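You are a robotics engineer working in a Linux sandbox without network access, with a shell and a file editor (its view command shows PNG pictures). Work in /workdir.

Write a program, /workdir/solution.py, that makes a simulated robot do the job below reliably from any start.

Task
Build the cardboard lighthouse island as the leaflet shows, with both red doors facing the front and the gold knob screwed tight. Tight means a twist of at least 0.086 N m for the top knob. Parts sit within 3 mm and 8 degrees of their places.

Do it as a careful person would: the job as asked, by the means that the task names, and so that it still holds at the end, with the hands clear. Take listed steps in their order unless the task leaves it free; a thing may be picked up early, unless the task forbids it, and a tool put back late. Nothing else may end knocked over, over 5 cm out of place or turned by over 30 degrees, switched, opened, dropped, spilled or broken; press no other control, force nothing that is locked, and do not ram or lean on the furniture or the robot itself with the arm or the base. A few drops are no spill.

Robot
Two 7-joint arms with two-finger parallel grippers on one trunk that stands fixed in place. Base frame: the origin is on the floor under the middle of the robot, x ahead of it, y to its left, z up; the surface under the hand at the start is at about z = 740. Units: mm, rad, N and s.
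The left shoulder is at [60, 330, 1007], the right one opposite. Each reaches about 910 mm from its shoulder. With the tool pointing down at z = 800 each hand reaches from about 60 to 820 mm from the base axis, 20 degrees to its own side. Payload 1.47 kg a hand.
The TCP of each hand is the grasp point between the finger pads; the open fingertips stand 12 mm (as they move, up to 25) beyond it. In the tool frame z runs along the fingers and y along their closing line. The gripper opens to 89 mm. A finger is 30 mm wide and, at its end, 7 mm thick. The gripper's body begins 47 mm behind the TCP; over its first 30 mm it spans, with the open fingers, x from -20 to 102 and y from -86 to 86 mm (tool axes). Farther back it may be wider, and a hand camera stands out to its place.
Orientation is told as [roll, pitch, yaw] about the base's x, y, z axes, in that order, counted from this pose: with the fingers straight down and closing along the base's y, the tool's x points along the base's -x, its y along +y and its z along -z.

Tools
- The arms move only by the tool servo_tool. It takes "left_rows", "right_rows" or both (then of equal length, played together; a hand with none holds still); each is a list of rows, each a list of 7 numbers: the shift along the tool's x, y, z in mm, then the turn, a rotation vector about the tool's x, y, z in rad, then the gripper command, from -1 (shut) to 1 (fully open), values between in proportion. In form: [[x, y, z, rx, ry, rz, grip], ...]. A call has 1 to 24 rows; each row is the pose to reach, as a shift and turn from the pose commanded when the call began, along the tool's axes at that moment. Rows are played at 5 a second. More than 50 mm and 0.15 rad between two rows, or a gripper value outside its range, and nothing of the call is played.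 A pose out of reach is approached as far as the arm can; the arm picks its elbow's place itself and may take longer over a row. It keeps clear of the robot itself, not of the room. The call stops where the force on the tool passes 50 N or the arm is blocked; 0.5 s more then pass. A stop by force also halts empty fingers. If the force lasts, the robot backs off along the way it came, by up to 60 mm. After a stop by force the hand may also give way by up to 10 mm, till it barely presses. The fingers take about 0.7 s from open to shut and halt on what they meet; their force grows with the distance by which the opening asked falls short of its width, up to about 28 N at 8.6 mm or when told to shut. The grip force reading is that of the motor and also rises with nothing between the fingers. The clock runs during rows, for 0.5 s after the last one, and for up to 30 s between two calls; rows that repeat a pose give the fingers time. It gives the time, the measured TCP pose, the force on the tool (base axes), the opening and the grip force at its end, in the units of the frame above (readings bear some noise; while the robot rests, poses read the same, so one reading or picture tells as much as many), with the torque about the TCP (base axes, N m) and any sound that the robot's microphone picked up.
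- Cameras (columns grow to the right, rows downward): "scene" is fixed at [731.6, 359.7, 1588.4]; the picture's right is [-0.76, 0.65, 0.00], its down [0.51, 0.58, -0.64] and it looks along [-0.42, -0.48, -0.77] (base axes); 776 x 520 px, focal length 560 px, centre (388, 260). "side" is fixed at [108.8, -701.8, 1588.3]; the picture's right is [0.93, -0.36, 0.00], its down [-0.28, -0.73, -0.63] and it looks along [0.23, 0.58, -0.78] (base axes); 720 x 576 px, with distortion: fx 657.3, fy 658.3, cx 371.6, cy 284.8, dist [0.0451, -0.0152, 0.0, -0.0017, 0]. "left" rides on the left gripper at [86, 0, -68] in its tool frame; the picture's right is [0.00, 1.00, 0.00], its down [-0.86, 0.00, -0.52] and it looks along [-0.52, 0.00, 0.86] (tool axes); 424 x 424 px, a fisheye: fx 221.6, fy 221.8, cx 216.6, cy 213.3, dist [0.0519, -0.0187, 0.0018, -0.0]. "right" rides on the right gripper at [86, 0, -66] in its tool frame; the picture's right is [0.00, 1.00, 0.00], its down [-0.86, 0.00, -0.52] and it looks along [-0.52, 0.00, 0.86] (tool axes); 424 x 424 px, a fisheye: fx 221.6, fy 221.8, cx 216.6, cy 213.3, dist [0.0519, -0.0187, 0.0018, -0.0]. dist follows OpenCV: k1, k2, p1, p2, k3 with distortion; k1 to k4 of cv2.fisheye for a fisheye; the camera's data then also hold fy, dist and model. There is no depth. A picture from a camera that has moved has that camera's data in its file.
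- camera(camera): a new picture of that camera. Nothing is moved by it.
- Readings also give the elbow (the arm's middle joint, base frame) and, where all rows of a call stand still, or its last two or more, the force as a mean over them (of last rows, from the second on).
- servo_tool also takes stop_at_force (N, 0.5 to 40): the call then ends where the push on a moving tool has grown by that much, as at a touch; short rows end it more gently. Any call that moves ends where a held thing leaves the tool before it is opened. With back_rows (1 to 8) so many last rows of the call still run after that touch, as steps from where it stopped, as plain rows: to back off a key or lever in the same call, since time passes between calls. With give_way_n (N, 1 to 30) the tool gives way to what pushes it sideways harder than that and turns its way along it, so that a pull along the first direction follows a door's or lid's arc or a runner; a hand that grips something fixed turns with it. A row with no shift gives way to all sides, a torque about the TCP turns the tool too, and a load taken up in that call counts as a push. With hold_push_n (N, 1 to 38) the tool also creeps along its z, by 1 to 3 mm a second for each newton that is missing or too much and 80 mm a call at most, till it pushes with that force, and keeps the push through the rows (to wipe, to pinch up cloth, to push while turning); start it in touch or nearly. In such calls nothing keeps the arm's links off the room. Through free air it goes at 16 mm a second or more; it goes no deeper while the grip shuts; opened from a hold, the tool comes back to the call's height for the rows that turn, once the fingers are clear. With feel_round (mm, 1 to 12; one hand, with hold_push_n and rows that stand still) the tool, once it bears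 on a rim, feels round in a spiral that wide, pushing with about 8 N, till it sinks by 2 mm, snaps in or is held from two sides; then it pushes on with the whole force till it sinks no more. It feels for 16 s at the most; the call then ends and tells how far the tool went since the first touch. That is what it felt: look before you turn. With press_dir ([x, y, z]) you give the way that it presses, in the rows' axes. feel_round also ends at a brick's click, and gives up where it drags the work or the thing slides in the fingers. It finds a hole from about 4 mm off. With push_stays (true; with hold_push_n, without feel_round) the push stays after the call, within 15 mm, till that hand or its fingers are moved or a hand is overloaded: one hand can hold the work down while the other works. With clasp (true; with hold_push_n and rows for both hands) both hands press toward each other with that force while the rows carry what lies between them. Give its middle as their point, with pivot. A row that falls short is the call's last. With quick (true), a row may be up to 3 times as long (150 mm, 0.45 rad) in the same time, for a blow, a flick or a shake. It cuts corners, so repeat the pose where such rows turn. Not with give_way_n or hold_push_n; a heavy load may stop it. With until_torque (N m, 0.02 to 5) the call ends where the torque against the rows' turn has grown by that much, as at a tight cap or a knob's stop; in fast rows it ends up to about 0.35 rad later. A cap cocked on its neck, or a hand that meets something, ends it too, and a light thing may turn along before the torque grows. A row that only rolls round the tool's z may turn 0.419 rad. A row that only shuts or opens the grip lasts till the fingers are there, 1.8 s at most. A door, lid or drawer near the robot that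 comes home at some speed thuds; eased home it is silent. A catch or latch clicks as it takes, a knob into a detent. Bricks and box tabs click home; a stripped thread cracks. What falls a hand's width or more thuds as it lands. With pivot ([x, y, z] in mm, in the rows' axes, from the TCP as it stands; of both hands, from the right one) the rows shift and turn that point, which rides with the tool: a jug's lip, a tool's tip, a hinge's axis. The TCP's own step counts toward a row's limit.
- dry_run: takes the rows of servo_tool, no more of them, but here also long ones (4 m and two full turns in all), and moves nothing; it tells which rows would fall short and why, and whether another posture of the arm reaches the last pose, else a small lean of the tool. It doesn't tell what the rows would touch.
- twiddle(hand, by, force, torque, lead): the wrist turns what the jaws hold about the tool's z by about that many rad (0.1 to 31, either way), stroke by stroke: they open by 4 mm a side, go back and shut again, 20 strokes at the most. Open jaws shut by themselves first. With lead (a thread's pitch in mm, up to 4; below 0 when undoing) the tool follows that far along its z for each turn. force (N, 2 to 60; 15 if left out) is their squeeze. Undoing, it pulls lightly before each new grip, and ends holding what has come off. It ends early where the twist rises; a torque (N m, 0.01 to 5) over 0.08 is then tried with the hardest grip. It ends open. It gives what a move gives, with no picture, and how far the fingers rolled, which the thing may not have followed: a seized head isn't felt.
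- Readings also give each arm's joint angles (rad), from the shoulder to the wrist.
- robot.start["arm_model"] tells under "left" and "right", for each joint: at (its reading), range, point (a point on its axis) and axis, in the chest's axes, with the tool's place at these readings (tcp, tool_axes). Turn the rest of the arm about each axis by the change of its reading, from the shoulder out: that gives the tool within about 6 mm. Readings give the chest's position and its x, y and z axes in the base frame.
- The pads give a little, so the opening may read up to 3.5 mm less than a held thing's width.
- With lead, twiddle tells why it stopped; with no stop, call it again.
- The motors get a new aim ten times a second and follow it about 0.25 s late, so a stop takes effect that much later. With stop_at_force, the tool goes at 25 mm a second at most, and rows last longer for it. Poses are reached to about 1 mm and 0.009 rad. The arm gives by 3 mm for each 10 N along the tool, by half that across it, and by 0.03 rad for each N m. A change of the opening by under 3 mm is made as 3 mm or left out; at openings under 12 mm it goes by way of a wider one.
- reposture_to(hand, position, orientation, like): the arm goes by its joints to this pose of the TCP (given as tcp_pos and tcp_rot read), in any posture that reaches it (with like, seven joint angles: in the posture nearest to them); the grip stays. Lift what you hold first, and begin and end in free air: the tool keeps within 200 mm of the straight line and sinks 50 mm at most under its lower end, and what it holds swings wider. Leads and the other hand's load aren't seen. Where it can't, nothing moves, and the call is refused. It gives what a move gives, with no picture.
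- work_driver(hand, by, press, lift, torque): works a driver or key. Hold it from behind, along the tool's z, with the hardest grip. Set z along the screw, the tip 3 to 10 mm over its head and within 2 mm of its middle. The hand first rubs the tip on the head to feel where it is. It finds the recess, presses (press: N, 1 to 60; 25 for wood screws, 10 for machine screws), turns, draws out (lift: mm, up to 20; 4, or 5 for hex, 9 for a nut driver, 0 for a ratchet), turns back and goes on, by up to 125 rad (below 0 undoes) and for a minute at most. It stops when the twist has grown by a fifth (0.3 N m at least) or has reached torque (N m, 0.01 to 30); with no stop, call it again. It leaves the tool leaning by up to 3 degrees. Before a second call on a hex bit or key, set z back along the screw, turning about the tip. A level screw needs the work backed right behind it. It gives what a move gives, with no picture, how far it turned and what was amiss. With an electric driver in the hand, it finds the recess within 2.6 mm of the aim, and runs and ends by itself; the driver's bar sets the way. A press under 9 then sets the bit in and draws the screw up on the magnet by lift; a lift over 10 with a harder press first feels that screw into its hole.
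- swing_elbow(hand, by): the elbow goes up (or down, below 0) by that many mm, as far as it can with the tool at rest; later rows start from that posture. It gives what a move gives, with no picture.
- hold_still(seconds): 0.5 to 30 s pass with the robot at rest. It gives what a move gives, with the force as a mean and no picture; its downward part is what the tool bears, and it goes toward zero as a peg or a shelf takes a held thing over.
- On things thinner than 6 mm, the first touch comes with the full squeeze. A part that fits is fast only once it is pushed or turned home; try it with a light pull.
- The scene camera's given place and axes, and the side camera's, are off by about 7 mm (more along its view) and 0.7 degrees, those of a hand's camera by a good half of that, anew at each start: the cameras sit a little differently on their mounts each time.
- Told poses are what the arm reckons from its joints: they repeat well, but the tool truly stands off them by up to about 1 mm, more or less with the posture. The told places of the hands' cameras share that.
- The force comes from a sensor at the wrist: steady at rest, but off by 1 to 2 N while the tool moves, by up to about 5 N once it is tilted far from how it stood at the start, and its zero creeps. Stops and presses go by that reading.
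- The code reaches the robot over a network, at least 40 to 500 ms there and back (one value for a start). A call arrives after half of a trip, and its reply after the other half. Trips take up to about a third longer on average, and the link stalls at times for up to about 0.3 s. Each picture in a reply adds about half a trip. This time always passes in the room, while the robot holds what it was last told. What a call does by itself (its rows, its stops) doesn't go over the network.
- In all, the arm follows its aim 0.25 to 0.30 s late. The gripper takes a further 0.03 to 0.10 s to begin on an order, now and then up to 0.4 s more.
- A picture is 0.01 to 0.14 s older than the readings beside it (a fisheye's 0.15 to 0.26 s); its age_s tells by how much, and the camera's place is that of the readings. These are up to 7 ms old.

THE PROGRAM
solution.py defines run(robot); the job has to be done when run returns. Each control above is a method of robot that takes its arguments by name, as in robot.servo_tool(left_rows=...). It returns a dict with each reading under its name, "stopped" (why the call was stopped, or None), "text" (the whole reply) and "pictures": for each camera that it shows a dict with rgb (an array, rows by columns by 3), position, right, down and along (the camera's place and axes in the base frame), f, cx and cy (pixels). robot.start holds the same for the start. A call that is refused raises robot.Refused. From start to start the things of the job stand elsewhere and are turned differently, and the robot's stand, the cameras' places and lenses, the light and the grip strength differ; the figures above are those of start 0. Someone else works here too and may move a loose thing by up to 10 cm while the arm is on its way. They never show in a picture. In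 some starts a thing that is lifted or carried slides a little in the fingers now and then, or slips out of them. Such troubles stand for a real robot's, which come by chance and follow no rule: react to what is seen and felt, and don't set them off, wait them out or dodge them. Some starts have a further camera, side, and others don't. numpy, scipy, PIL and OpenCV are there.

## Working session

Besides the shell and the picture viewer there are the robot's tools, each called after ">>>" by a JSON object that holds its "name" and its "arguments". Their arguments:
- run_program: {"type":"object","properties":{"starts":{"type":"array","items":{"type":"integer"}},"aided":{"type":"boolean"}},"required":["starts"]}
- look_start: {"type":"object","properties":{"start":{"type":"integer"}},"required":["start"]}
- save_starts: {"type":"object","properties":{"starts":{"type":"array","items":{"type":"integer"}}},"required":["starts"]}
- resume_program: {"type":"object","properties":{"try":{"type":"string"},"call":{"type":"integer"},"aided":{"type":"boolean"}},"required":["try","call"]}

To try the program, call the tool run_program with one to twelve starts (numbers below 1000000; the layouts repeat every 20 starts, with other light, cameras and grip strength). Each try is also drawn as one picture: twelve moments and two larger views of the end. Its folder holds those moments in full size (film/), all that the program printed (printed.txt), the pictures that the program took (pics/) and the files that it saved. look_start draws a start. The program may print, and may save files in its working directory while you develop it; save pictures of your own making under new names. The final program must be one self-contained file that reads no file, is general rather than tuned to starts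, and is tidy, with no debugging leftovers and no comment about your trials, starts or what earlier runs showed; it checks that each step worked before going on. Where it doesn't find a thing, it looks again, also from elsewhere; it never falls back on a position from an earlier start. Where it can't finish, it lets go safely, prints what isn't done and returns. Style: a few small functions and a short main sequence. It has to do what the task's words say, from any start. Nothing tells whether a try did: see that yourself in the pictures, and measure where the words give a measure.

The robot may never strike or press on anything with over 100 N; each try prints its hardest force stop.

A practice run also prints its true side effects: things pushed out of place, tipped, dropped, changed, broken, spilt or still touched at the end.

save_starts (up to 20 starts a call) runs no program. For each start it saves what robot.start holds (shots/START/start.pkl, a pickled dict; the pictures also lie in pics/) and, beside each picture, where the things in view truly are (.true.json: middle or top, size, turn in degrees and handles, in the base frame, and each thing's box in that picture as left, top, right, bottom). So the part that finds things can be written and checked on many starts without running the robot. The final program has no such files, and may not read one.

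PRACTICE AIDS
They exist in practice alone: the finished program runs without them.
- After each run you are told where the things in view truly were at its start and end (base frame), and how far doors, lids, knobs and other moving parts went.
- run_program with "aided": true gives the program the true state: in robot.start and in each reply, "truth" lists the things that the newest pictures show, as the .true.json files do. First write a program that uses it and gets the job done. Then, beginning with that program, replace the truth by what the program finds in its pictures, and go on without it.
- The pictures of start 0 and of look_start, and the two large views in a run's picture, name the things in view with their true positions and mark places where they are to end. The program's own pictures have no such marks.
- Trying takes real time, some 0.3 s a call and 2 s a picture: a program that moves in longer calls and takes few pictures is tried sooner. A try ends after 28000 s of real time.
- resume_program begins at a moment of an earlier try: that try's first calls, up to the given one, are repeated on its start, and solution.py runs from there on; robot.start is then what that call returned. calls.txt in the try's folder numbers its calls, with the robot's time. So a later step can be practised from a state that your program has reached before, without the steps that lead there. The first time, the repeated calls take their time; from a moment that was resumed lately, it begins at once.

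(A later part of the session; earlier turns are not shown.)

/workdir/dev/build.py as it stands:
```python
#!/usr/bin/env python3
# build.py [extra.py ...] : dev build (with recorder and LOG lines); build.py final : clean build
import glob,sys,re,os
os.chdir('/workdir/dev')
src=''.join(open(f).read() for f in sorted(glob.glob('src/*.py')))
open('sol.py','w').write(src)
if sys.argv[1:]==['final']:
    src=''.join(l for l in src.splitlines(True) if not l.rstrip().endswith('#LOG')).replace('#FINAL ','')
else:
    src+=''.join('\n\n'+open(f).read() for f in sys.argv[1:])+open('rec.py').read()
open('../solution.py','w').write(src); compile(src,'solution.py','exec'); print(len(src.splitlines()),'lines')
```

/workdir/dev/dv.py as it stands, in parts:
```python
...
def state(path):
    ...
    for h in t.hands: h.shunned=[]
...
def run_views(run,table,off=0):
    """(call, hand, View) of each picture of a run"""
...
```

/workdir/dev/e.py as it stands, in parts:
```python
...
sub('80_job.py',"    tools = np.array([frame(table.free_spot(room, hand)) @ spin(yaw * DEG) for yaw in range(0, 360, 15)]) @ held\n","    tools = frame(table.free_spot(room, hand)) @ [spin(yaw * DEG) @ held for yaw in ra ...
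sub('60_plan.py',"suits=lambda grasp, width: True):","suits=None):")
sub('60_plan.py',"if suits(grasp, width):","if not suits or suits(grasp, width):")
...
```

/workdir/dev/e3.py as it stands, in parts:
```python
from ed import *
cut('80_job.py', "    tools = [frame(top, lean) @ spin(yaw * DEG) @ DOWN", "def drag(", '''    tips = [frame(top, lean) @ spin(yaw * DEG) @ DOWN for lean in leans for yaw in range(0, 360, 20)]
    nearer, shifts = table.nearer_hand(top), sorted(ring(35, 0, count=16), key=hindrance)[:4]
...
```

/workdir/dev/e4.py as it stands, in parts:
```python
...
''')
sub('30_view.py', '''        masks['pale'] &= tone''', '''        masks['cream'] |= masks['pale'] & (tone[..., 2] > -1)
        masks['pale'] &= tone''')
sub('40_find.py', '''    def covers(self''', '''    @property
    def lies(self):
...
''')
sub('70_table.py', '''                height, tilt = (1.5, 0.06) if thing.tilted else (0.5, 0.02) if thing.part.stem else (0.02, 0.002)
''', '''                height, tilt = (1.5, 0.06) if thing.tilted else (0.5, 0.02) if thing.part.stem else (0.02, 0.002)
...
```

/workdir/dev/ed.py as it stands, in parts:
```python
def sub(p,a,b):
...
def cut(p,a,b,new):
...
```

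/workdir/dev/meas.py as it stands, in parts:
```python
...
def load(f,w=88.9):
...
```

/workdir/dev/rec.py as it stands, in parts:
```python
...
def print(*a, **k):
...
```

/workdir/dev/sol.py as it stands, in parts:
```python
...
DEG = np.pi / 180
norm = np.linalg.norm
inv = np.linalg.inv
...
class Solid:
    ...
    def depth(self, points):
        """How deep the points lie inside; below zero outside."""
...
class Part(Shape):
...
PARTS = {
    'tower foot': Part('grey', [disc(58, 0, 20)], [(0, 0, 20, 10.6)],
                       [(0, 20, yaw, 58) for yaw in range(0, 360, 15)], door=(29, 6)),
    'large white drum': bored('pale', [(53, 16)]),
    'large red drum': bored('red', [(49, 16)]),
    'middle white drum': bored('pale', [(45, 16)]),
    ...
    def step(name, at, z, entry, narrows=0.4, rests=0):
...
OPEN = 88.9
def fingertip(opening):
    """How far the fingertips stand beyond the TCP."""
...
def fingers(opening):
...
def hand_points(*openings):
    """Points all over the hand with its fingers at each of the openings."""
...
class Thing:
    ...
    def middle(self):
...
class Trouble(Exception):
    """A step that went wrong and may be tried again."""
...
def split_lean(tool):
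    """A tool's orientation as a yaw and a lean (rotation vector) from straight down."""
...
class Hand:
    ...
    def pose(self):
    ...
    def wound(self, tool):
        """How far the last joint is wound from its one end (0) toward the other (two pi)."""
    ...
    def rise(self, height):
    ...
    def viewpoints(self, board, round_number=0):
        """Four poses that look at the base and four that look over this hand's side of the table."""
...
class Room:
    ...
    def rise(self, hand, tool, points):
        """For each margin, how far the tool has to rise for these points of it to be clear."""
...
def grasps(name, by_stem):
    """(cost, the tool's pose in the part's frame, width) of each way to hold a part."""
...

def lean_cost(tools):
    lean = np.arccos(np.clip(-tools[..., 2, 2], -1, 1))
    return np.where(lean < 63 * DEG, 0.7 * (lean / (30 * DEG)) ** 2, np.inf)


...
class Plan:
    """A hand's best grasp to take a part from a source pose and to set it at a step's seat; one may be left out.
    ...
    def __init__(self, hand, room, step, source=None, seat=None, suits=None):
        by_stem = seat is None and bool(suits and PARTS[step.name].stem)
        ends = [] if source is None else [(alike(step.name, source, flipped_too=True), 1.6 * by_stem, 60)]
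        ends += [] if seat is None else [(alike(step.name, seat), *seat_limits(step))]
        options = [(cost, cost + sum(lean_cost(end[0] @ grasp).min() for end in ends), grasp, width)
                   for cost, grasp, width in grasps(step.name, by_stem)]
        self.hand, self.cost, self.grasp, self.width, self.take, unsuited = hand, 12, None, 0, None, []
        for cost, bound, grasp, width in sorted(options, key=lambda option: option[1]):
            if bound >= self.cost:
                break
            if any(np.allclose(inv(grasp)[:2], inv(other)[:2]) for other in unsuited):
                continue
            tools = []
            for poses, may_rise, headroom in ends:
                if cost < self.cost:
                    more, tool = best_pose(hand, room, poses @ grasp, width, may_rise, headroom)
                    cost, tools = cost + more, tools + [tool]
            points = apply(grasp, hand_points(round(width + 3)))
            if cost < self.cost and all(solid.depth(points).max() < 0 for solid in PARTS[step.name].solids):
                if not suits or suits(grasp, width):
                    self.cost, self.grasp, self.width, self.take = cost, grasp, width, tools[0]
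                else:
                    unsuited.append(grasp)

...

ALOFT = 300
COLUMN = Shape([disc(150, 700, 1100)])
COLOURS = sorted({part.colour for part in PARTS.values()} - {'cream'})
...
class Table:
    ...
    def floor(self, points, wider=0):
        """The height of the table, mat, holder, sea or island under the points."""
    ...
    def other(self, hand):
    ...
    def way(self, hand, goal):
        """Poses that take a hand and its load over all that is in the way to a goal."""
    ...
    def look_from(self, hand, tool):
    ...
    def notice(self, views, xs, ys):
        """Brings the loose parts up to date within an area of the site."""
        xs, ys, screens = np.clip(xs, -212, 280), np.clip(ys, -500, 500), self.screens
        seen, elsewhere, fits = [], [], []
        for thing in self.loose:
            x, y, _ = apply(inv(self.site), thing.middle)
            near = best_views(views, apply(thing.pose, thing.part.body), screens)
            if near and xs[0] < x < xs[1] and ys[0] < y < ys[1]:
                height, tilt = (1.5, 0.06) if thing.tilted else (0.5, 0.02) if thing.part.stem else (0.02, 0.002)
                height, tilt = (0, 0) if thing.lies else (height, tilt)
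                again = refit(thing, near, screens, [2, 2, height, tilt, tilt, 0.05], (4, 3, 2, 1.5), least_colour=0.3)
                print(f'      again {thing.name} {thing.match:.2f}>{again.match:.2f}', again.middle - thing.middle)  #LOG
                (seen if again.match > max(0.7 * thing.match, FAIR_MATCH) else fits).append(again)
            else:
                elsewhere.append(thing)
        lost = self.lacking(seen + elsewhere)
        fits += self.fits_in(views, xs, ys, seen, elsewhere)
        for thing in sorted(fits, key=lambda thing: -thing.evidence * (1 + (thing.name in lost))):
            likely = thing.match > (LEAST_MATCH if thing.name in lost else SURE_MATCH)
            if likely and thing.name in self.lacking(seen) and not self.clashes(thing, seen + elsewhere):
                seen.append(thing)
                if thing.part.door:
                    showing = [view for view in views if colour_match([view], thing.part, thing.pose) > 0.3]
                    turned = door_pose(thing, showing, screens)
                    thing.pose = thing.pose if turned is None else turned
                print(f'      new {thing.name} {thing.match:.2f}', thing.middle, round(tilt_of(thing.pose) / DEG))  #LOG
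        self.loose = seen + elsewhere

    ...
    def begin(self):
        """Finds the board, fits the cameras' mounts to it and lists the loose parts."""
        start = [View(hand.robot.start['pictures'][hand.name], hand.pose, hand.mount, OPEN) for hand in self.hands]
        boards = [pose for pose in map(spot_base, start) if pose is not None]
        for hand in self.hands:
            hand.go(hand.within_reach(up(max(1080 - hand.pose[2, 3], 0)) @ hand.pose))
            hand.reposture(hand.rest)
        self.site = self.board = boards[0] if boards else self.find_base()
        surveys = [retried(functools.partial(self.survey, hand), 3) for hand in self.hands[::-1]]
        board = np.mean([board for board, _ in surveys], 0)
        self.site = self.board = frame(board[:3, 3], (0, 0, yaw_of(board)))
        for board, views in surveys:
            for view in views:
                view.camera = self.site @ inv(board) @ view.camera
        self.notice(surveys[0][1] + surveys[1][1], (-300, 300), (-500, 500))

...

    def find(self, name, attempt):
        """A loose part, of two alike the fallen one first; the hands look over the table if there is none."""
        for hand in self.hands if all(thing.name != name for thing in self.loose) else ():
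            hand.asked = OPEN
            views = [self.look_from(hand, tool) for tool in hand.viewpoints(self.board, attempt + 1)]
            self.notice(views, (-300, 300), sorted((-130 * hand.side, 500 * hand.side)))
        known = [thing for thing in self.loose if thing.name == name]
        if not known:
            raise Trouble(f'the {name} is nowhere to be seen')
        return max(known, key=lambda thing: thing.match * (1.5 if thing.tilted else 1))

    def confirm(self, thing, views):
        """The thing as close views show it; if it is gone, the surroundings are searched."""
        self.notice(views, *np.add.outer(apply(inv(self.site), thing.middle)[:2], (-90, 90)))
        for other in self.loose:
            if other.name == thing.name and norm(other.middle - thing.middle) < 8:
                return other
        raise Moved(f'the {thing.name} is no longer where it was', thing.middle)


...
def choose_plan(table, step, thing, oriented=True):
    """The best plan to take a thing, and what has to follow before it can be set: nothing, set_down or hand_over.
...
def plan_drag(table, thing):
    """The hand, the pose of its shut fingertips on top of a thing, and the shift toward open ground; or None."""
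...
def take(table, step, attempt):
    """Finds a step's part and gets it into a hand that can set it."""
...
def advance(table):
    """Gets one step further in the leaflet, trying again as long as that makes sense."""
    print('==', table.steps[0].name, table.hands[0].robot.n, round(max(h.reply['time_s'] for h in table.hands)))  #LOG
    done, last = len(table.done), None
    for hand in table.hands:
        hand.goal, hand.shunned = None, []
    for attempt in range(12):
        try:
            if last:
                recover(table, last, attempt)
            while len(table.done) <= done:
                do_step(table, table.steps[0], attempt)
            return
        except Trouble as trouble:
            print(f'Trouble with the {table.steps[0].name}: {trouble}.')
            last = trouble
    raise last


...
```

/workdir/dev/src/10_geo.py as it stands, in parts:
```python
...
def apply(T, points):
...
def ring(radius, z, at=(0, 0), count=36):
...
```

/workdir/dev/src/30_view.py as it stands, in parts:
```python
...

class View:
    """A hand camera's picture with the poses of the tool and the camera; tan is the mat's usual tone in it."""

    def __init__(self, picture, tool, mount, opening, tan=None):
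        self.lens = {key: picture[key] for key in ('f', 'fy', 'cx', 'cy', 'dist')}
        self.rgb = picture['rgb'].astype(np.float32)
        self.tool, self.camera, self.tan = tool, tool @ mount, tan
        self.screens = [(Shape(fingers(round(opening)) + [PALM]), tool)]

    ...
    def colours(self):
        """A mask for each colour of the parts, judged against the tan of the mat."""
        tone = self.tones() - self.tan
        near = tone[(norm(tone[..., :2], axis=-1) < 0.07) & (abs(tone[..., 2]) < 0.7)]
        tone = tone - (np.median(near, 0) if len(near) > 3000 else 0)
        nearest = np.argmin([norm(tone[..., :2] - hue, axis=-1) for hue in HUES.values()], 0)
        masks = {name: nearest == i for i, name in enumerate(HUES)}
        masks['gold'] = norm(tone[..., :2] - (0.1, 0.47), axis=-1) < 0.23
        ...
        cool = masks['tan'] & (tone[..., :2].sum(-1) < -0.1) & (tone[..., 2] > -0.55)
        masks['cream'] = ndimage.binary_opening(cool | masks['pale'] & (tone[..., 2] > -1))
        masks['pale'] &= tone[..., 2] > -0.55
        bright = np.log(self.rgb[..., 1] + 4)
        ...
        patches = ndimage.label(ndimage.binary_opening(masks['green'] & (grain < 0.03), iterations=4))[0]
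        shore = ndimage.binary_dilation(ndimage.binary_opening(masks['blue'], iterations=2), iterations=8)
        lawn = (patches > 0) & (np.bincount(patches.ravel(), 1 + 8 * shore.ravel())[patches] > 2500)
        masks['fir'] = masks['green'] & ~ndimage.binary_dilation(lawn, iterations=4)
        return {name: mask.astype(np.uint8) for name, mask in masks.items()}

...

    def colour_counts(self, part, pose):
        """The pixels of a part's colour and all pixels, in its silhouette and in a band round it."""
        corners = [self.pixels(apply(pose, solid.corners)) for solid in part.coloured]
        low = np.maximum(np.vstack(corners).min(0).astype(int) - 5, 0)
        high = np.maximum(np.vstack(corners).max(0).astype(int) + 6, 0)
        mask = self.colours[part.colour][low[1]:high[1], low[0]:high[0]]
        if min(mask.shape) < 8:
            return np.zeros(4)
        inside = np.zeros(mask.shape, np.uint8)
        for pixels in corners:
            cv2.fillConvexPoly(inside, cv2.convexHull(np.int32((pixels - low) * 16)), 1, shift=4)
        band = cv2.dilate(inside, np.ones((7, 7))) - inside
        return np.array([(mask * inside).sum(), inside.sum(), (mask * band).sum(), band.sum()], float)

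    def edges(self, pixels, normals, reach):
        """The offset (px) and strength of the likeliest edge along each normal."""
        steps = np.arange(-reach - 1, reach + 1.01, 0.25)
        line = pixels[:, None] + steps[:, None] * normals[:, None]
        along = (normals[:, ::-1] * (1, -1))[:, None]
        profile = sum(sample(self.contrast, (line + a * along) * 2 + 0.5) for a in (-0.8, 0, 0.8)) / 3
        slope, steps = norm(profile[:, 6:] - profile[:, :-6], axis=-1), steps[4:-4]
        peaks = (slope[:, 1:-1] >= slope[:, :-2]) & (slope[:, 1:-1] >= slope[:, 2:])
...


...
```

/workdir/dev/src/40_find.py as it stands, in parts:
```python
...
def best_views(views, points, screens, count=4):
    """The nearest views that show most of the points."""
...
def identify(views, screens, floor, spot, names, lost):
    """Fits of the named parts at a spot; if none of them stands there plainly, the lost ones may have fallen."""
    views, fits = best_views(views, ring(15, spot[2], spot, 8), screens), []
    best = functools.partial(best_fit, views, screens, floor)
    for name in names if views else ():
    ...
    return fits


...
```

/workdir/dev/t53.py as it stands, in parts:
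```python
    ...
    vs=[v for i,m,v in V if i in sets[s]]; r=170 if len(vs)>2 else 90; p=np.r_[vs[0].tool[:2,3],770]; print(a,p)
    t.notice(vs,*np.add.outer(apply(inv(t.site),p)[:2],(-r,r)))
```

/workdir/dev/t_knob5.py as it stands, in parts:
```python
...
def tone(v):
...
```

View /workdir/v/a.png

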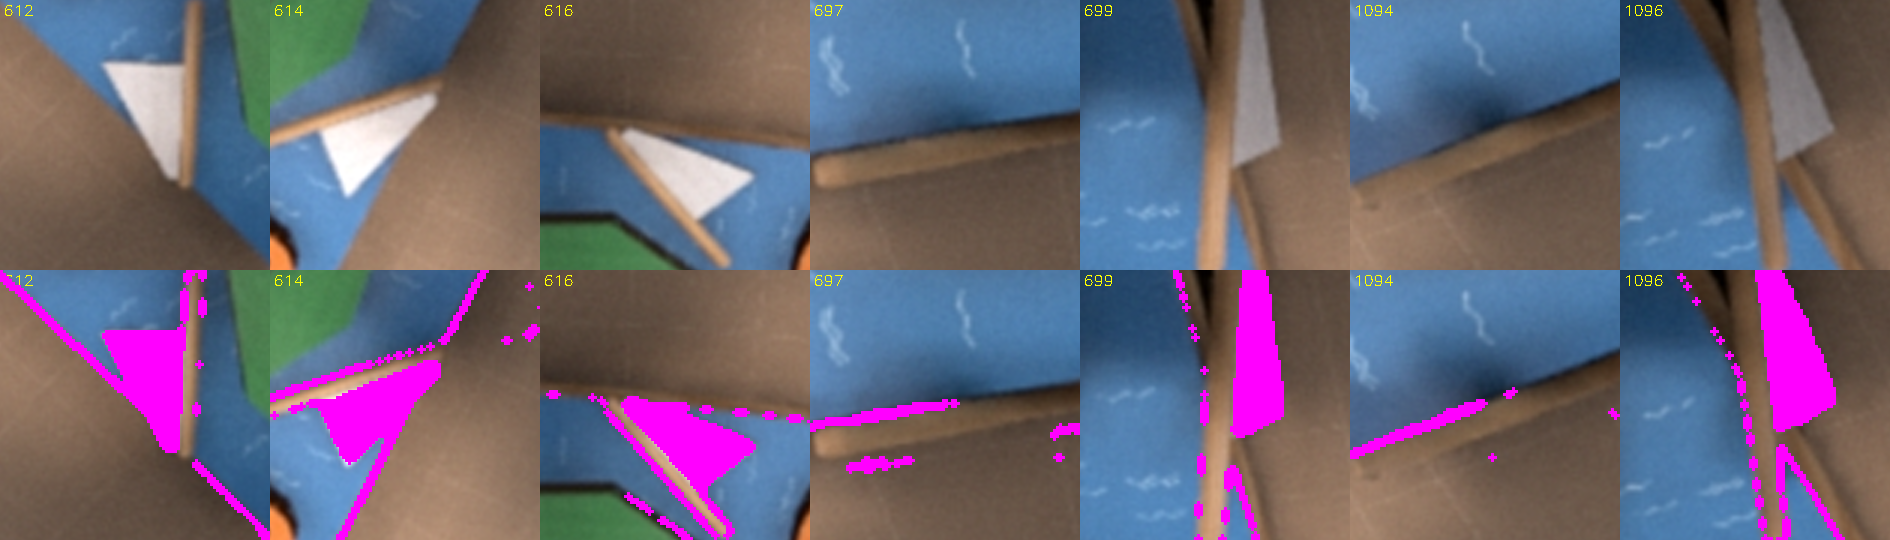

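View /workdir/v/b.png

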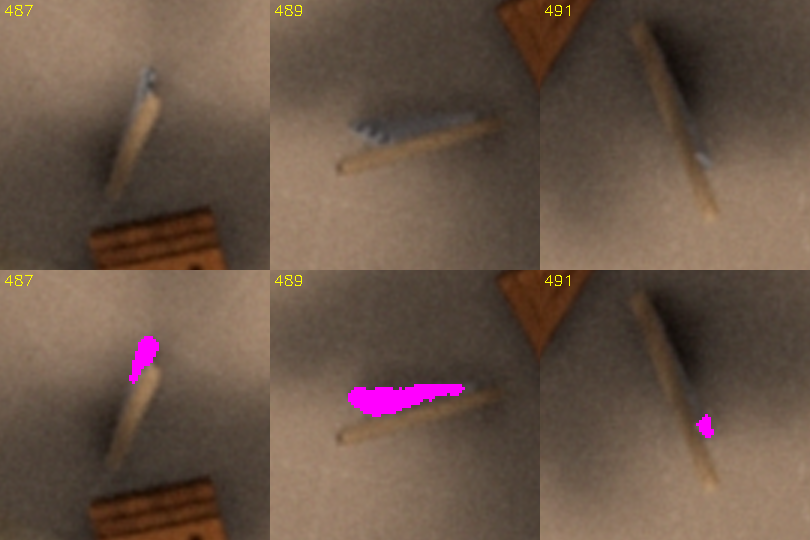

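```bash
cd /workdir/dev; python3 - <<'E'
from ed import *
sub('30_view.py',"""        masks['cream'] = ndimage.binary_opening(cool | masks['pale'] & (tone[..., 2] > -1))
""","""        seam = grown(masks['blue'], 4) & grown(masks['tan'] & ~cool, 4)
        masks['cream'] = (cool | masks['pale'] & (tone[..., 2] > -1)) & ~seam
""")
sub('30_view.py',"""        shore = ndimage.binary_dilation(ndimage.binary_opening(masks['blue'], iterations=2), iterations=8)
""","""        shore = grown(ndimage.binary_opening(masks['blue'], iterations=2), 8)
""")
sub('30_view.py',"~ndimage.binary_dilation(lawn, iterations=4)","~grown(lawn, 4)")
sub('30_view.py',"""class View:""","""def grown(mask, pixels):
    return ndimage.binary_dilation(mask, iterations=pixels)


class View:""")
cut('30_view.py',"    def colour_counts","    def edges",'''    def colour_counts(self, part, pose):
        """The pixels of a part's colour and all pixels, in its silhouette and in a band round it, but for the stem."""
        def silhouette(solids):
            filled = np.zeros(mask.shape, np.uint8)
            for pixels in solids:
                cv2.fillConvexPoly(filled, cv2.convexHull(np.int32((pixels - low) * 16)), 1, shift=4)
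            return filled

        corners = [self.pixels(apply(pose, solid.corners)) for solid in part.solids]
        body, stem = corners[:len(part.coloured)], corners[len(part.coloured):]
        low = np.maximum(np.vstack(body).min(0).astype(int) - 5, 0)
        high = np.maximum(np.vstack(body).max(0).astype(int) + 6, 0)
        mask = self.colours[part.colour][low[1]:high[1], low[0]:high[0]]
        if min(mask.shape) < 8:
            return np.zeros(4)
        inside = silhouette(body)
        band = cv2.dilate(inside, np.ones((7, 7))) - inside
        inside, band = (region > silhouette(stem) for region in (inside, band))
        return np.array([mask[inside].sum(), inside.sum(), mask[band].sum(), band.sum()], float)

''')
E
python3 build.py; for r in 122 129; do python3 - <<E
from dv import *
run='036_start$r'; t,=state(f'{run}/state_6.pkl'); print([(i,h[0],int(v.tool[2,3])) for i,h,v in run_views(run,t) if i>465][:48])
E
done;  (python3 t48.py a 0 1 2 3 4 5 & python3 t48.py b 6 7 8 9 10; wait) | sort -n
```

```text
1913 lines
[(473, 'r', 844), (475, 'r', 900), (479, 'r', 851), (481, 'r', 851), (487, 'r', 918), (489, 'r', 919), (491, 'r', 919), (495, 'r', 844), (498, 'r', 901), (504, 'l', 1022), (508, 'l', 1007), (510, 'l', 1021), (514, 'l', 1008), (518, 'l', 1013), (522, 'l', 1013), (526, 'l', 1013), (529, 'l', 1013), (535, 'r', 1021), (539, 'r', 1007), (541, 'r', 1022), (545, 'r', 1008), (549, 'r', 1012), (553, 'r', 1013), (557, 'r', 1013), (560, 'r', 1013), (566, 'r', 845), (569, 'r', 901), (575, 'l', 1021), (579, 'l', 1007), (581, 'l', 1021), (585, 'l', 1008), (589, 'l', 1013), (593, 'l', 1013), (597, 'l', 1013), (599, 'l', 1014), (605, 'r', 1022), (609, 'r', 1008), (611, 'r', 1021), (615, 'r', 1008), (619, 'r', 1013), (623, 'r', 1013), (627, 'r', 1013), (629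, 'r', 1013), (633, 'r', 944), (635, 'r', 864), (644, 'r', 845), (647, 'r', 900), (651, 'r', 944)]
[(466, 'r', 939), (468, 'r', 938), (470, 'r', 938), (473, 'r', 844), (475, 'r', 900), (481, 'l', 1022), (485, 'l', 1008), (487, 'l', 1021), (489, 'l', 1007), (493, 'l', 1013), (497, 'l', 1013), (501, 'l', 1013), (503, 'l', 1014), (509, 'r', 1021), (513, 'r', 1008), (517, 'r', 1021), (521, 'r', 1008), (525, 'r', 1013), (529, 'r', 1013), (533, 'r', 1014), (535, 'r', 1013), (541, 'r', 844), (544, 'r', 900), (550, 'l', 1022), (554, 'l', 1006), (556, 'l', 1022), (558, 'l', 1007), (562, 'l', 1014), (566, 'l', 1013), (570, 'l', 1013), (573, 'l', 1013), (579, 'r', 1022), (583, 'r', 1008), (587, 'r', 1021), (591, 'r', 1007), (595, 'r', 1013), (599, 'r', 1013), (603, 'r', 1013), (606, 'r', 1013), (612, 'l', 948), (614, 'l', 1001), (620, 'r', 1000), (622, 'r', 1001), (624, 'r', 948), (628, 'r', 845), (631, 'r', 900), (637, 'l', 1021), (641, 'l', 1007)]
0 start122 sail | 0.36 [ 479.8 -280.2  757.7] t119 lies | 0.47 [ 479.8 -280.7  757.7] t119 lies [25s]
1 start129 sail | 0.61 [ 421.8 -320.6  757.4] t119 lies | 0.52 [ 421.3 -321.   757.4] t119 lies [32s]
2 start127 sail | 0.37 [ 554.3 -339.3  758.2] t88 UNSTEADY | 0.65 [ 557.1 -340.6  751.4] t90 lies [44s]
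3 start127 sail | 0.67 [ 544.7 -369.5  751.4] t90 lies | 0.67 [ 544.6 -369.5  751.4] t90 lies [23s]
4 start124 sail | 0.71 [ 515.8 -117.   771.7] t90 lies | 0.68 [ 516.3 -116.8  771.7] t90 lies [46s]
5 start124 sail |  | 0.53 [ 523.7 -137.1  757.4] t116 steady [37s]
6 start124 sail | 0.71 [ 524.6 -137.6  757.4] t117 steady | 0.59 [ 524.3 -137.5  757.3] t119 steady [36s]
7 start138 sail | 0.55 [ 463.2 -224.6  759.7] t91 steady | 0.52 [ 462.3 -224.9  759.1] t91 steady [42s]
8 start138 sail | 0.54 [ 463.  -224.7  759.9] t90 steady | 0.54 [ 463.2 -224.5  760.2] t91 steady [19s]
9 start138 sail | 0.57 [ 457.9 -227.9  751.3] t90 lies | 0.55 [ 457.3 -228.1  751.3] t90 lies [58s]
10 start120 sail | 0.62 [ 317.  -387.3  751.3] t90 lies | 0.57 [ 317.1 -386.8  751.3] t90 lies [37s]
```

```bash
cd /workdir/dev; cat > more48.py <<'E'
C+=[('036_start122',6,'sail',[535,539,541,545,549,553,557,560],[479,481]),('036_start129',6,'sail',[509,513,517,521,525,529,533,535],[473,475]),
('036_start122',6,'sail',[504,508,510,514,518,522,526,529]),('036_start129',6,'sail',[550,554,556,558,562,566,570,573])]
E
sed -i 's/t.notice(vs,\*np.add.outer(apply(inv(t.site),p)\[:2\],(-r,r)))/t.notice(vs,*(np.add.outer(apply(inv(t.site),p)[:2],(-r,r)) if len(vs)<8 else ((-300,300),(-500,130) if vs[-1].tool[1,3]<0 else (-130,500))))/' t48.py t53.py
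(python3 t48.py a 16 18 11 12 13 & python3 t48.py b 17 19 14 15; wait) | sort -n; python3 t53.py 2:0 | grep "^ spot \[ 5[56]" & python3 t53.py 5:0 | grep "^ spot \[ 5[123]"; wait
```

```text
11 start113 fir tree | 0.41 [474.5 -85.4 796. ] t114 lies | 0.31 [468.4 -82.8 812. ] t2 steady [25s]
12 start113 fir tree |  | 0.37 [476.2 -84.2 796. ] t114 lies [29s]
13 start138 chimney pot | 0.44 [ 570.7 -169.2  788.3] t90 lies | 0.39 [ 570.6 -168.5  788.3] t90 lies [7s]
14 start127 gold knob | 0.54 [388.8 -27.7 761.2] t90 lies | 0.45 [389.3 -27.5 761.2] t90 lies [8s]
15 start111 chimney pot | 0.58 [580.7 162.5 756.2] t90 lies | 0.65 [580.7 162.6 756.2] t90 lies [5s]
16 start122 sail |  | 0.47 [ 479.8 -280.8  757.7] t119 lies [46s]
17 start129 sail | 0.33 [ 421.5 -321.1  757.4] t119 lies | 0.53 [ 421.3 -321.1  757.4] t119 lies [66s]
18 start122 sail | 0.28 [315.8  -8.1 761.6] t113 steady [96s]
19 start129 sail |  [36s]
 spot [ 518. -139.  761.] 0s 
 spot [ 531. -249.  761.] 6s 0.08 e-34 [ 531. -251.  774.] t1 | 0.00 e-0 [ 536. -251.  758.] t119L | 0.09 e-23 [ 535. -257.  764.] t90L | 0.07 e-28 [ 537. -247.  774.] t1 | 0.05 e-15 [ 532. -245.  761.] t111 | 0.06 e-11 [ 529. -250.  774.] t58 | 0.06 e-48 [ 531. -246.  774.] t1
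 spot [ 519. -150.  787.] 7s 0.09 e-47 [ 521. -150.  790.] t1 | 0.08 e-7 [ 514. -150.  772.] t90L | 0.08 e-7 [ 513. -150.  772.] t90L | 0.09 e-39 [ 515. -150.  790.] t2 | 0.09 e-18 [ 521. -150.  775.] t156 | 0.17 e-4 [ 527. -146.  776.] t130 | 0.09 e-44 [ 522. -150.  790.] t2
 spot [ 559. -335.  761.] 7s 0.24 e5 [ 558. -334.  774.] t4 | 0.32 e20 [ 562. -330.  751.] t90L | 0.32 e20 [ 562. -330.  751.] t90L | 0.27 e-1 [ 564. -326.  774.] t1 | 0.33 e16 [ 556. -337.  762.] t70 | 0.37 e26 [ 554. -339.  758.] t88 | 0.25 e10 [ 553. -336.  775.] t1
 spot [ 560. -323.  787.] 6s 0.23 e-6 [ 564. -329.  774.] t3 | 0.19 e-10 [ 558. -327.  775.] t38L | 0.22 e2 [ 559. -328.  764.] t90L | 0.26 e7 [ 561. -330.  774.] t4 | 0.24 e-4 [ 562. -326.  776.] t35 | 0.31 e16 [ 555. -338.  761.] t59 | 0.33 e26 [ 563. -326.  774.] t4
```

```bash
cd /workdir/dev; python3 - <<'E'
from ed import *
sub('40_find.py',"""    views, fits = best_views(views, ring(15, spot[2], spot, 8), screens), []
""","""    around = ring(15, spot[2], spot, 8)
    around[:, 2] = np.maximum(spot[2], floor(around) + 2)
    views, fits = best_views(views, around, screens), []
""")
E
python3 build.py; (python3 t48.py a 11 12 & python3 t48.py b 5 18; wait) | sort -n; python3 - <<'E'
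import cv2,numpy as np
cv2.imwrite('/workdir/v/c.png',np.vstack([cv2.imread(f'/workdir/v/{n}.png') for n in 'ab']))
E
```

```text
1915 lines
5 start124 sail | 0.72 [ 524.6 -137.8  757.9] t116 steady | 0.58 [ 524.6 -137.3  758.2] t118 steady [33s]
11 start113 fir tree | 0.41 [474.5 -85.4 796. ] t114 lies | 0.31 [468.4 -82.8 812. ] t2 steady [24s]
12 start113 fir tree |  | 0.37 [476.2 -84.2 796. ] t114 lies [29s]
18 start122 sail | 0.28 [315.8  -8.1 761.6] t113 steady [90s]
```

View /workdir/v/c.png

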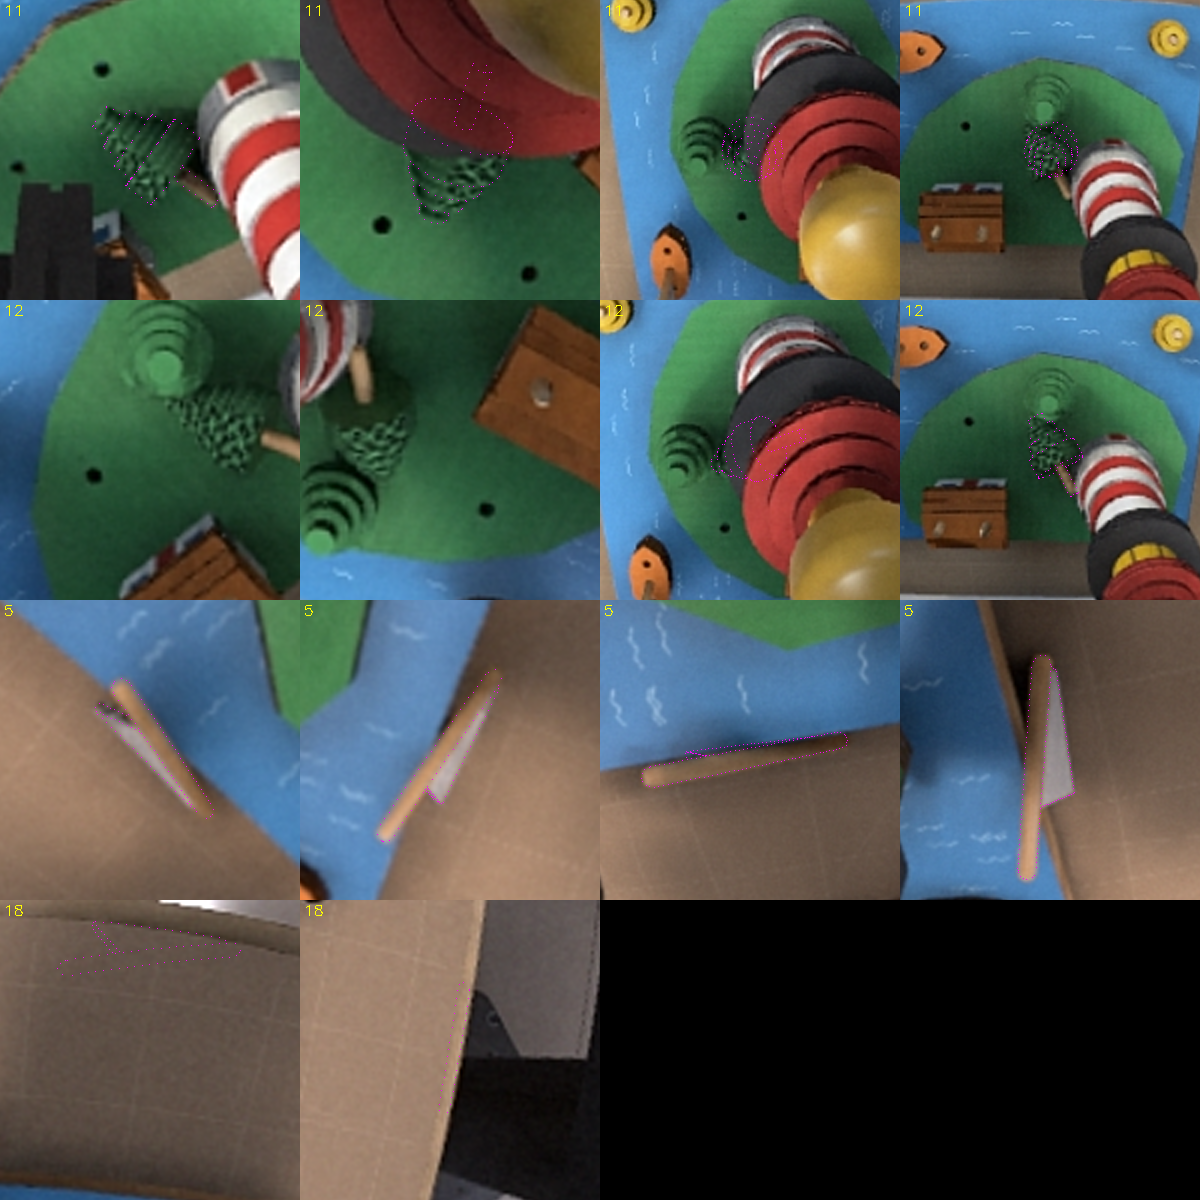

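```bash
cd /workdir/runs; for d in 032_* 033_*; do sed -n '/== fir tree/,/== chimney/p' $d/log.txt | grep "plan" | sed 's/.*\] \[/[/' | tr -s ' ' | tr '\n' ';'; echo; done; cd ../dev; python3 - <<'E'
from ed import *
cut('70_table.py',"    def find(self, name, attempt)","    def confirm",'''    def look_everywhere(self, round_number):
        views = []
        for hand in self.hands:
            hand.asked = OPEN
            views += [self.look_from(hand, tool) for tool in hand.viewpoints(self.board, round_number)]
        self.notice(views, *EVERYWHERE)

    def find(self, name, attempt):
        """A loose part; of two alike the one nearer to the base, which may be in the other's way."""
        if all(thing.name != name for thing in self.loose):
            self.look_everywhere(attempt + 1)
        known = [thing for thing in self.loose if thing.name == name]
        if not known:
            raise Trouble(f'the {name} is nowhere to be seen')
        return min(known, key=lambda thing: norm(thing.middle - self.board[:3, 3]))

''')
sub('70_table.py',"self.notice(surveys[0][1] + surveys[1][1], (-300, 300), (-500, 500))","self.notice(surveys[0][1] + surveys[1][1], *EVERYWHERE)")
sub('70_table.py',"np.clip(xs, -212, 280), np.clip(ys, -500, 500), self.screens","np.clip(xs, *EVERYWHERE[0]), np.clip(ys, *EVERYWHERE[1]), self.screens")
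sub('70_table.py',"ALOFT = 300\n","ALOFT, EVERYWHERE = 300, ((-212, 280), (-500, 500))\n")
sub('60_plan.py',"""            points = apply(grasp, hand_points(round(width + 3)))
            if cost < self.cost and all(solid.depth(points).max() < 0 for solid in PARTS[step.name].solids):
""","""            if cost < self.cost and fits_hand(PARTS[step.name], grasp, width):
""")
sub('60_plan.py',"""def lean_cost(""",'''def fits_hand(part, grasp, width):
    """Whether the part and the slightly open hand are clear of each other."""
    of_hand, of_part = apply(grasp, hand_points(round(width + 3))), apply(inv(grasp), part.points)
    return (all(solid.depth(of_hand).max() < 0 for solid in part.solids)
            and all(solid.depth(of_part).max() < 0 for solid in fingers(round(width + 3))))


def lean_cost(''')
E
python3 build.py; cat > t54.py <<'E'
# plans for the dumped cases
from dv import *
import sol
sol.print=lambda *a,**k:None
for c in sys.argv[1:]:
    t,f=pickle.load(open(f'/tmp/case{c}.pkl','rb'))
    for x in f:
        x.part=PARTS[x.name]; t0=time.time()
        while t.steps[0].name!=x.name: t.steps.pop(0)
        p,s=choose_plan(t,t.steps[0],x)
        if p:
            tip=apply(p.take,(0,0,fingertip(p.width))); print(c,x.name,s and s.__name__,p.hand.name,f'cost {p.cost:.1f} lean {norm(split_lean(p.take)[1])/DEG:.0f} closing z {p.take[2,1]:.2f} tip over floor {tip[2]-t.floor(tip):.1f}','pads in part',apply(p.grasp,[(-15,0,fingertip(p.width)),(15,0,fingertip(p.width))]).round().tolist(),f'[{time.time()-t0:.0f}s]',flush=True)
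        else: d=plan_drag(t,x); print(c,x.name,'drag',d and d[2],f'[{time.time()-t0:.0f}s]',flush=True)
E
(python3 t54.py 0 1 2 3 4 5 13 14 & python3 t54.py 6 7 8 9 10 12 15; wait) | sort -n
```

```text
[ 609. -405.7 779.7] tilt 0;[ 524.7 -299.4 785.2] tilt 0;
[ 798.1 -430.4 779.6] tilt 1;[ 793.3 -354.3 779.6] tilt 0;
[ 370.5 -283.6 780.9] tilt 1;[ 624.7 -199.5 786.4] tilt 0;
[ 495.5 -243.6 764. ] tilt 114;[ 465.3 -418.7 771.2] tilt 0;
[ 716.8 -340.1 778.9] tilt 1;[ 699. -244.7 779.8] tilt 0;
[ 337.5 -524.6 754.4] tilt 114;[ 220.5 -211. 779.9] tilt 0;[378.8 -81.4 811. ] tilt 0;
[ 497.1 -287.9 779.6] tilt 0;[ 812.3 -376.3 780.2] tilt 0;
[ 626.1 -304. 786.4] tilt 0;[ 539.2 -296.2 779.8] tilt 0;
[ 432.8 -271.9 779.2] tilt 0;[ 576.7 -163.3 779.1] tilt 2;
[ 575.5 -350. 785.1] tilt 0;[ 307.4 -454.5 779.4] tilt 0;
[ 461.5 -275.1 764.1] tilt 115;[ 586.1 -381.3 779.6] tilt 0;
[ 528.5 -373.6 754.4] tilt 114;[ 531.4 -172.1 764.1] tilt 115;[581.4 -36.2 764.1] tilt 114;
[ 552.4 -377.3 763.1] tilt 114;[ 366.4 -497.2 778.8] tilt 0;[ 443.1 -333.4 763.5] tilt 115;

[ 674.9 -249.8 786. ] tilt 0;[ 625.8 -351.7 780.3] tilt 0;
[ 656.5 -150.2 766.9] tilt 72;[ 497.3 -265.6 779.5] tilt 0;
1926 lines
0 sail hand_over right cost -0.3 lean 1 closing z 0.00 tip over floor 28.7 pads in part [[-0.0, -14.0, -1.0], [0.0, 1.0, 24.0]] [26s]
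1 sail hand_over right cost -0.2 lean 1 closing z 0.00 tip over floor 28.7 pads in part [[-0.0, -14.0, -1.0], [0.0, 1.0, 24.0]] [23s]
2 sail drag [-13.52 -32.65   0.  ] [8s]
3 sail drag [-32.65 -13.52   0.  ] [8s]
4 sail drag [ -0.   -35.34   0.  ] [8s]
5 sail hand_over right cost -0.3 lean 4 closing z -0.05 tip over floor 7.1 pads in part [[7.0, -12.0, -1.0], [-1.0, 1.0, 24.0]] [21s]
6 sail hand_over right cost -0.3 lean 3 closing z -0.05 tip over floor 6.7 pads in part [[7.0, -12.0, -1.0], [-1.0, 1.0, 24.0]] [26s]
7 sail drag [ -0.   -35.34   0.  ] [13s]
8 sail drag [ -0.   -35.34   0.  ] [11s]
9 sail drag [-24.99 -24.99   0.  ] [9s]
10 sail drag [32.65 13.52  0.  ] [9s]
12 fir tree drag [ -0.   -35.34   0.  ] [10s]
13 chimney pot None right cost 9.8 lean 60 closing z 0.09 tip over floor 16.2 pads in part [[4.0, 0.0, 13.0], [-22.0, 0.0, -2.0]] [3s]
14 gold knob hand_over left cost 0.8 lean 5 closing z 0.09 tip over floor 8.2 pads in part [[-4.0, 0.0, -6.0], [-4.0, 0.0, 24.0]] [95s]
15 chimney pot drag [-13.52  32.65   0.  ] [33s]
```

```bash
cd /workdir/dev; cat > t55.py <<'E'
from dv import *
import sol
t,f=pickle.load(open('/tmp/case10.pkl','rb')); x=f[0]; x.part=PARTS[x.name]; print(x.pose,t.site[2,3])
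room=t.room(without=x); h=t.hands[1]; o=[]
for cost,g,w in grasps('sail',True):
    T=x.pose@g
    if T[2,2]<-.99:
        tip=apply(T,(0,0,fingertip(w))); r=room.rise(h,T,hand_points(6,16))
        o.append((round(cost,2),round(tip[2]-t.site[2,3],1),round(T[2,1],2),apply(g,(0,0,fingertip(w))).round(1).tolist(),r.round(1).tolist(),fits_hand(x.part,g,w),round(h.wound(T)/DEG)))
for l in sorted(o,key=lambda l:l[4][0])[:24]: print(l)
E
python3 t55.py; python3 - <<'E'
from dv import *
t,f=pickle.load(open('/tmp/case15.pkl','rb')); print(f[0].middle,t.site[:3,3],[(x.name,x.middle.round()) for x in t.loose])
E
```

```text
[[  -0.04   -0.92    0.39  289.75]
 [   0.02    0.39    0.92 -419.97]
 [  -1.      0.04    0.    751.83]
 [   0.      0.      0.      1.  ]] 748.8497960383888
(np.float64(4.08), np.float64(2.7), np.float64(0.04), [0.3, 0.0, 17.0], [99.8, 99.8, 99.8, 99.8], False, 275)
(np.float64(5.08), np.float64(2.7), np.float64(0.04), [0.3, 0.0, 24.0], [99.8, 99.8, 99.8, 99.8], False, 277)
(np.float64(2.58), np.float64(2.7), np.float64(-0.04), [0.3, -0.0, 17.0], [99.8, 99.8, 99.8, 99.8], False, 95)
(np.float64(3.58), np.float64(2.7), np.float64(-0.04), [0.3, -0.0, 24.0], [99.8, 99.8, 99.8, 99.8], False, 97)
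(np.float64(3.94), np.float64(2.7), np.float64(0.04), [0.3, 0.0, 8.0], [99.9, 99.9, 99.9, 99.9], True, 273)
(np.float64(4.08), np.float64(2.7), np.float64(0.04), [0.3, 0.0, -1.0], [99.9, 99.9, 99.9, 99.9], True, 271)
(np.float64(5.08), np.float64(2.7), np.float64(0.04), [0.3, 0.0, -8.0], [99.9, 99.9, 99.9, 99.9], True, 270)
(np.float64(2.44), np.float64(2.7), np.float64(-0.04), [0.3, -0.0, 8.0], [99.9, 99.9, 99.9, 99.9], True, 93)
(np.float64(2.58), np.float64(2.7), np.float64(-0.04), [0.3, -0.0, -1.0], [99.9, 99.9, 99.9, 99.9], True, 91)
(np.float64(3.58), np.float64(2.7), np.float64(-0.04), [0.3, -0.0, -8.0], [99.9, 99.9, 99.9, 99.9], True, 90)
(np.float64(3.84), np.float64(1.7), np.float64(0.04), [1.3, 0.0, 8.0], [100.5, 100.5, 100.5, 100.5], True, 273)
(np.float64(3.98), np.float64(1.7), np.float64(0.04), [1.3, 0.0, 17.0], [100.5, 100.5, 100.5, 100.5], False, 275)
(np.float64(3.98), np.float64(1.7), np.float64(0.04), [1.3, 0.0, -1.0], [100.5, 100.5, 100.5, 100.5], True, 271)
(np.float64(4.98), np.float64(1.7), np.float64(0.04), [1.3, 0.0, 24.0], [100.5, 100.5, 100.5, 100.5], False, 277)
(np.float64(4.98), np.float64(1.7), np.float64(0.04), [1.3, 0.0, -8.0], [100.5, 100.5, 100.5, 100.5], True, 270)
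(np.float64(2.34), np.float64(1.7), np.float64(-0.04), [1.3, -0.0, 8.0], [100.5, 100.5, 100.5, 100.5], True, 93)
(np.float64(2.48), np.float64(1.7), np.float64(-0.04), [1.3, -0.0, -1.0], [100.5, 100.5, 100.5, 100.5], True, 91)
(np.float64(2.48), np.float64(1.7), np.float64(-0.04), [1.3, -0.0, 17.0], [100.5, 100.5, 100.5, 100.5], False, 95)
(np.float64(3.48), np.float64(1.7), np.float64(-0.04), [1.3, -0.0, -8.0], [100.5, 100.5, 100.5, 100.5], True, 90)
(np.float64(3.48), np.float64(1.7), np.float64(-0.04), [1.3, -0.0, 24.0], [100.5, 100.5, 100.5, 100.5], False, 97)
(np.float64(3.72), np.float64(0.5), np.float64(0.04), [2.5, 0.0, 8.0], [101.3, 101.3, 101.3, 101.3], True, 273)
(np.float64(3.86), np.float64(0.5), np.float64(0.04), [2.5, 0.0, 17.0], [101.3, 101.3, 101.3, 101.3], False, 275)
(np.float64(4.86), np.float64(0.5), np.float64(0.04), [2.5, 0.0, 24.0], [101.3, 101.3, 101.3, 101.3], False, 277)
(np.float64(2.22), np.float64(0.5), np.float64(-0.04), [2.5, -0.0, 8.0], [101.3, 101.3, 101.3, 101.3], True, 93)
[580.71 162.57 756.21] [465.05  45.36 748.73] [('chimney pot', array([581., 163., 756.]))]
```

```bash
cd /workdir/dev; sed -i "s#'/tmp/case10.pkl'#f'/tmp/case{sys.argv[1]}.pkl'#; s/\[:24\]: print(l)/[:14]: print(str(l).replace('np.float64',''))/; s/round(tip\[2\]-t.site\[2,3\],1)/round(float(tip[2]-t.floor(tip)),1)/" t55.py; python3 t55.py 3; python3 t55.py 4
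```

```text
[[   0.04   -0.88   -0.47  553.04]
 [  -0.02    0.47   -0.88 -327.37]
 [   1.      0.04    0.    751.93]
 [   0.      0.      0.      1.  ]] 748.9488980073371
((2.58), 2.7, (0.04), [-0.3, 0.0, 17.0], [0.3, 0.3, 19.6, 37.9], False, 296)
((3.58), 2.7, (0.04), [-0.3, 0.0, 24.0], [0.3, 0.3, 0.3, 19.6], False, 296)
((4.08), 2.7, (-0.04), [-0.3, 0.0, 17.0], [0.3, 0.3, 19.7, 37.9], False, 116)
((5.08), 2.7, (-0.04), [-0.3, 0.0, 24.0], [0.3, 0.3, 0.3, 19.7], False, 116)
((2.48), 1.7, (0.04), [-1.3, 0.0, 17.0], [1.3, 1.3, 20.6, 38.9], False, 296)
((3.48), 1.7, (0.04), [-1.3, 0.0, 24.0], [1.3, 1.3, 1.3, 20.6], False, 296)
((3.98), 1.7, (-0.04), [-1.3, 0.0, 17.0], [1.3, 1.3, 20.7, 38.9], False, 116)
((4.98), 1.7, (-0.04), [-1.3, 0.0, 24.0], [1.3, 1.3, 1.3, 20.7], False, 116)
((2.36), 0.5, (0.04), [-2.5, 0.0, 17.0], [2.5, 2.5, 21.8, 40.1], False, 296)
((3.36), 0.5, (0.04), [-2.5, 0.0, 24.0], [2.5, 2.5, 2.5, 21.8], False, 296)
((3.86), 0.5, (-0.04), [-2.5, 0.0, 17.0], [2.5, 2.5, 21.9, 40.1], False, 116)
((4.86), 0.5, (-0.04), [-2.5, 0.0, 24.0], [2.5, 2.5, 2.5, 21.9], False, 116)
((1.28), -1.0, (0.04), [-4.0, 0.0, 17.0], [4.0, 4.0, 23.3, 41.6], False, 296)
((2.83), -1.0, (0.04), [-4.0, 0.0, 24.0], [4.0, 4.0, 4.0, 23.3], False, 296)
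[[  0.03   0.73   0.69 496.87]
 [  0.03   0.69  -0.73 -78.42]
 [ -1.     0.04   0.   772.17]
 [  0.     0.     0.     1.  ]] 749.1897893596101
((4.08), 2.7, (0.04), [0.3, 0.0, 17.0], [11.1, 11.4, 11.4, 11.4], False, 75)
((5.08), 2.7, (0.04), [0.3, 0.0, 24.0], [11.1, 11.1, 11.4, 11.4], False, 74)
((2.58), 2.7, (-0.04), [0.3, -0.0, 17.0], [11.1, 11.4, 11.4, 11.4], False, 255)
((3.58), 2.7, (-0.04), [0.3, -0.0, 24.0], [11.1, 11.1, 11.4, 11.4], False, 254)
((3.94), 2.7, (0.04), [0.3, 0.0, 8.0], [11.3, 11.4, 11.4, 16.3], True, 76)
((4.08), 2.7, (0.04), [0.3, 0.0, -1.0], [11.3, 16.3, 16.3, 16.3], True, 77)
((2.44), 2.7, (-0.04), [0.3, -0.0, 8.0], [11.3, 11.4, 11.4, 16.3], True, 256)
((2.58), 2.7, (-0.04), [0.3, -0.0, -1.0], [11.3, 16.3, 16.3, 16.3], True, 257)
((3.98), 1.7, (0.04), [1.3, 0.0, 17.0], [12.1, 12.4, 12.4, 12.4], False, 75)
((4.98), 1.7, (0.04), [1.3, 0.0, 24.0], [12.1, 12.1, 12.4, 12.4], False, 74)
((2.48), 1.7, (-0.04), [1.3, -0.0, 17.0], [12.1, 12.4, 12.4, 12.4], False, 255)
((3.48), 1.7, (-0.04), [1.3, -0.0, 24.0], [12.1, 12.1, 12.4, 12.4], False, 254)
((3.84), 1.7, (0.04), [1.3, 0.0, 8.0], [12.3, 12.4, 12.4, 17.3], True, 76)
((3.98), 1.7, (0.04), [1.3, 0.0, -1.0], [12.3, 17.3, 17.3, 17.3], True, 77)
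```

```bash
cd /workdir/dev; python3 - <<'E'
from ed import *
sub('60_plan.py',"1.6 * by_stem","2.6 * by_stem")
sub('80_job.py',"for attempt in range(12):","for attempt in range(16):")
E
cat >> more48.py <<'E'
C+=[('036_start113',4,'fir tree',[439,441,443])]
E
python3 build.py; python3 t48.py a 20; cat > t56.py <<'E'
from dv import *
import sol
sol.print=lambda *a,**k:None
for c in 20,12:
    t,f=pickle.load(open(f'/tmp/case{c}.pkl','rb')); x=min(f,key=lambda x:norm(x.middle-t.board[:3,3])); x.part=PARTS[x.name]; room=t.room(without=x); print(c,x.middle)
    for g in [(20,32,0,32)],[(32,40,0,25)],[(40,48,0,18)],[(48,56,0,10)],[(0,16,0,6)]:
        x.part.grips=g; grasps.cache_clear()
        for h in t.hands:
            p=Plan(h,room,t.steps[0],x.pose); print('  ',g,h.name,p and (round(p.cost,1),round(norm(split_lean(p.take)[1])/DEG)) or None,flush=True)
E
python3 t56.py
```

```text
1926 lines
20 start113 fir tree | 0.40 [474.6 -85.3 796. ] t114 lies [11s]
20 [474.61 -85.3  796.05]
   [(20, 32, 0, 32)] left (np.float64(6.0), 24)
   [(20, 32, 0, 32)] right None
   [(32, 40, 0, 25)] left None
   [(32, 40, 0, 25)] right None
   [(40, 48, 0, 18)] left None
   [(40, 48, 0, 18)] right None
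   [(48, 56, 0, 10)] left None
   [(48, 56, 0, 10)] right None
   [(0, 16, 0, 6)] left None
   [(0, 16, 0, 6)] right None
12 [476.19 -84.23 796.05]
   [(20, 32, 0, 32)] left None
   [(20, 32, 0, 32)] right None
   [(32, 40, 0, 25)] left None
   [(32, 40, 0, 25)] right None
   [(40, 48, 0, 18)] left None
   [(40, 48, 0, 18)] right None
   [(48, 56, 0, 10)] left None
   [(48, 56, 0, 10)] right None
   [(0, 16, 0, 6)] left None
   [(0, 16, 0, 6)] right None
```

```bash
cd /workdir/dev; timeout 570 python3 t23.py s 032_start100 032_start103 032_start105 032_start106 033_start110 033_start111 033_start112 033_start113 033_start115 032_start101 032_start102 033_start114
```

```text
032_start100 lacking []  [298s]
032_start103 lacking [] fir tree:0.60/t114/d4 tower roof:0.45/t0/d0 [394s]
032_start105 lacking [] fir tree:0.60/t114/d3 [245s]
```

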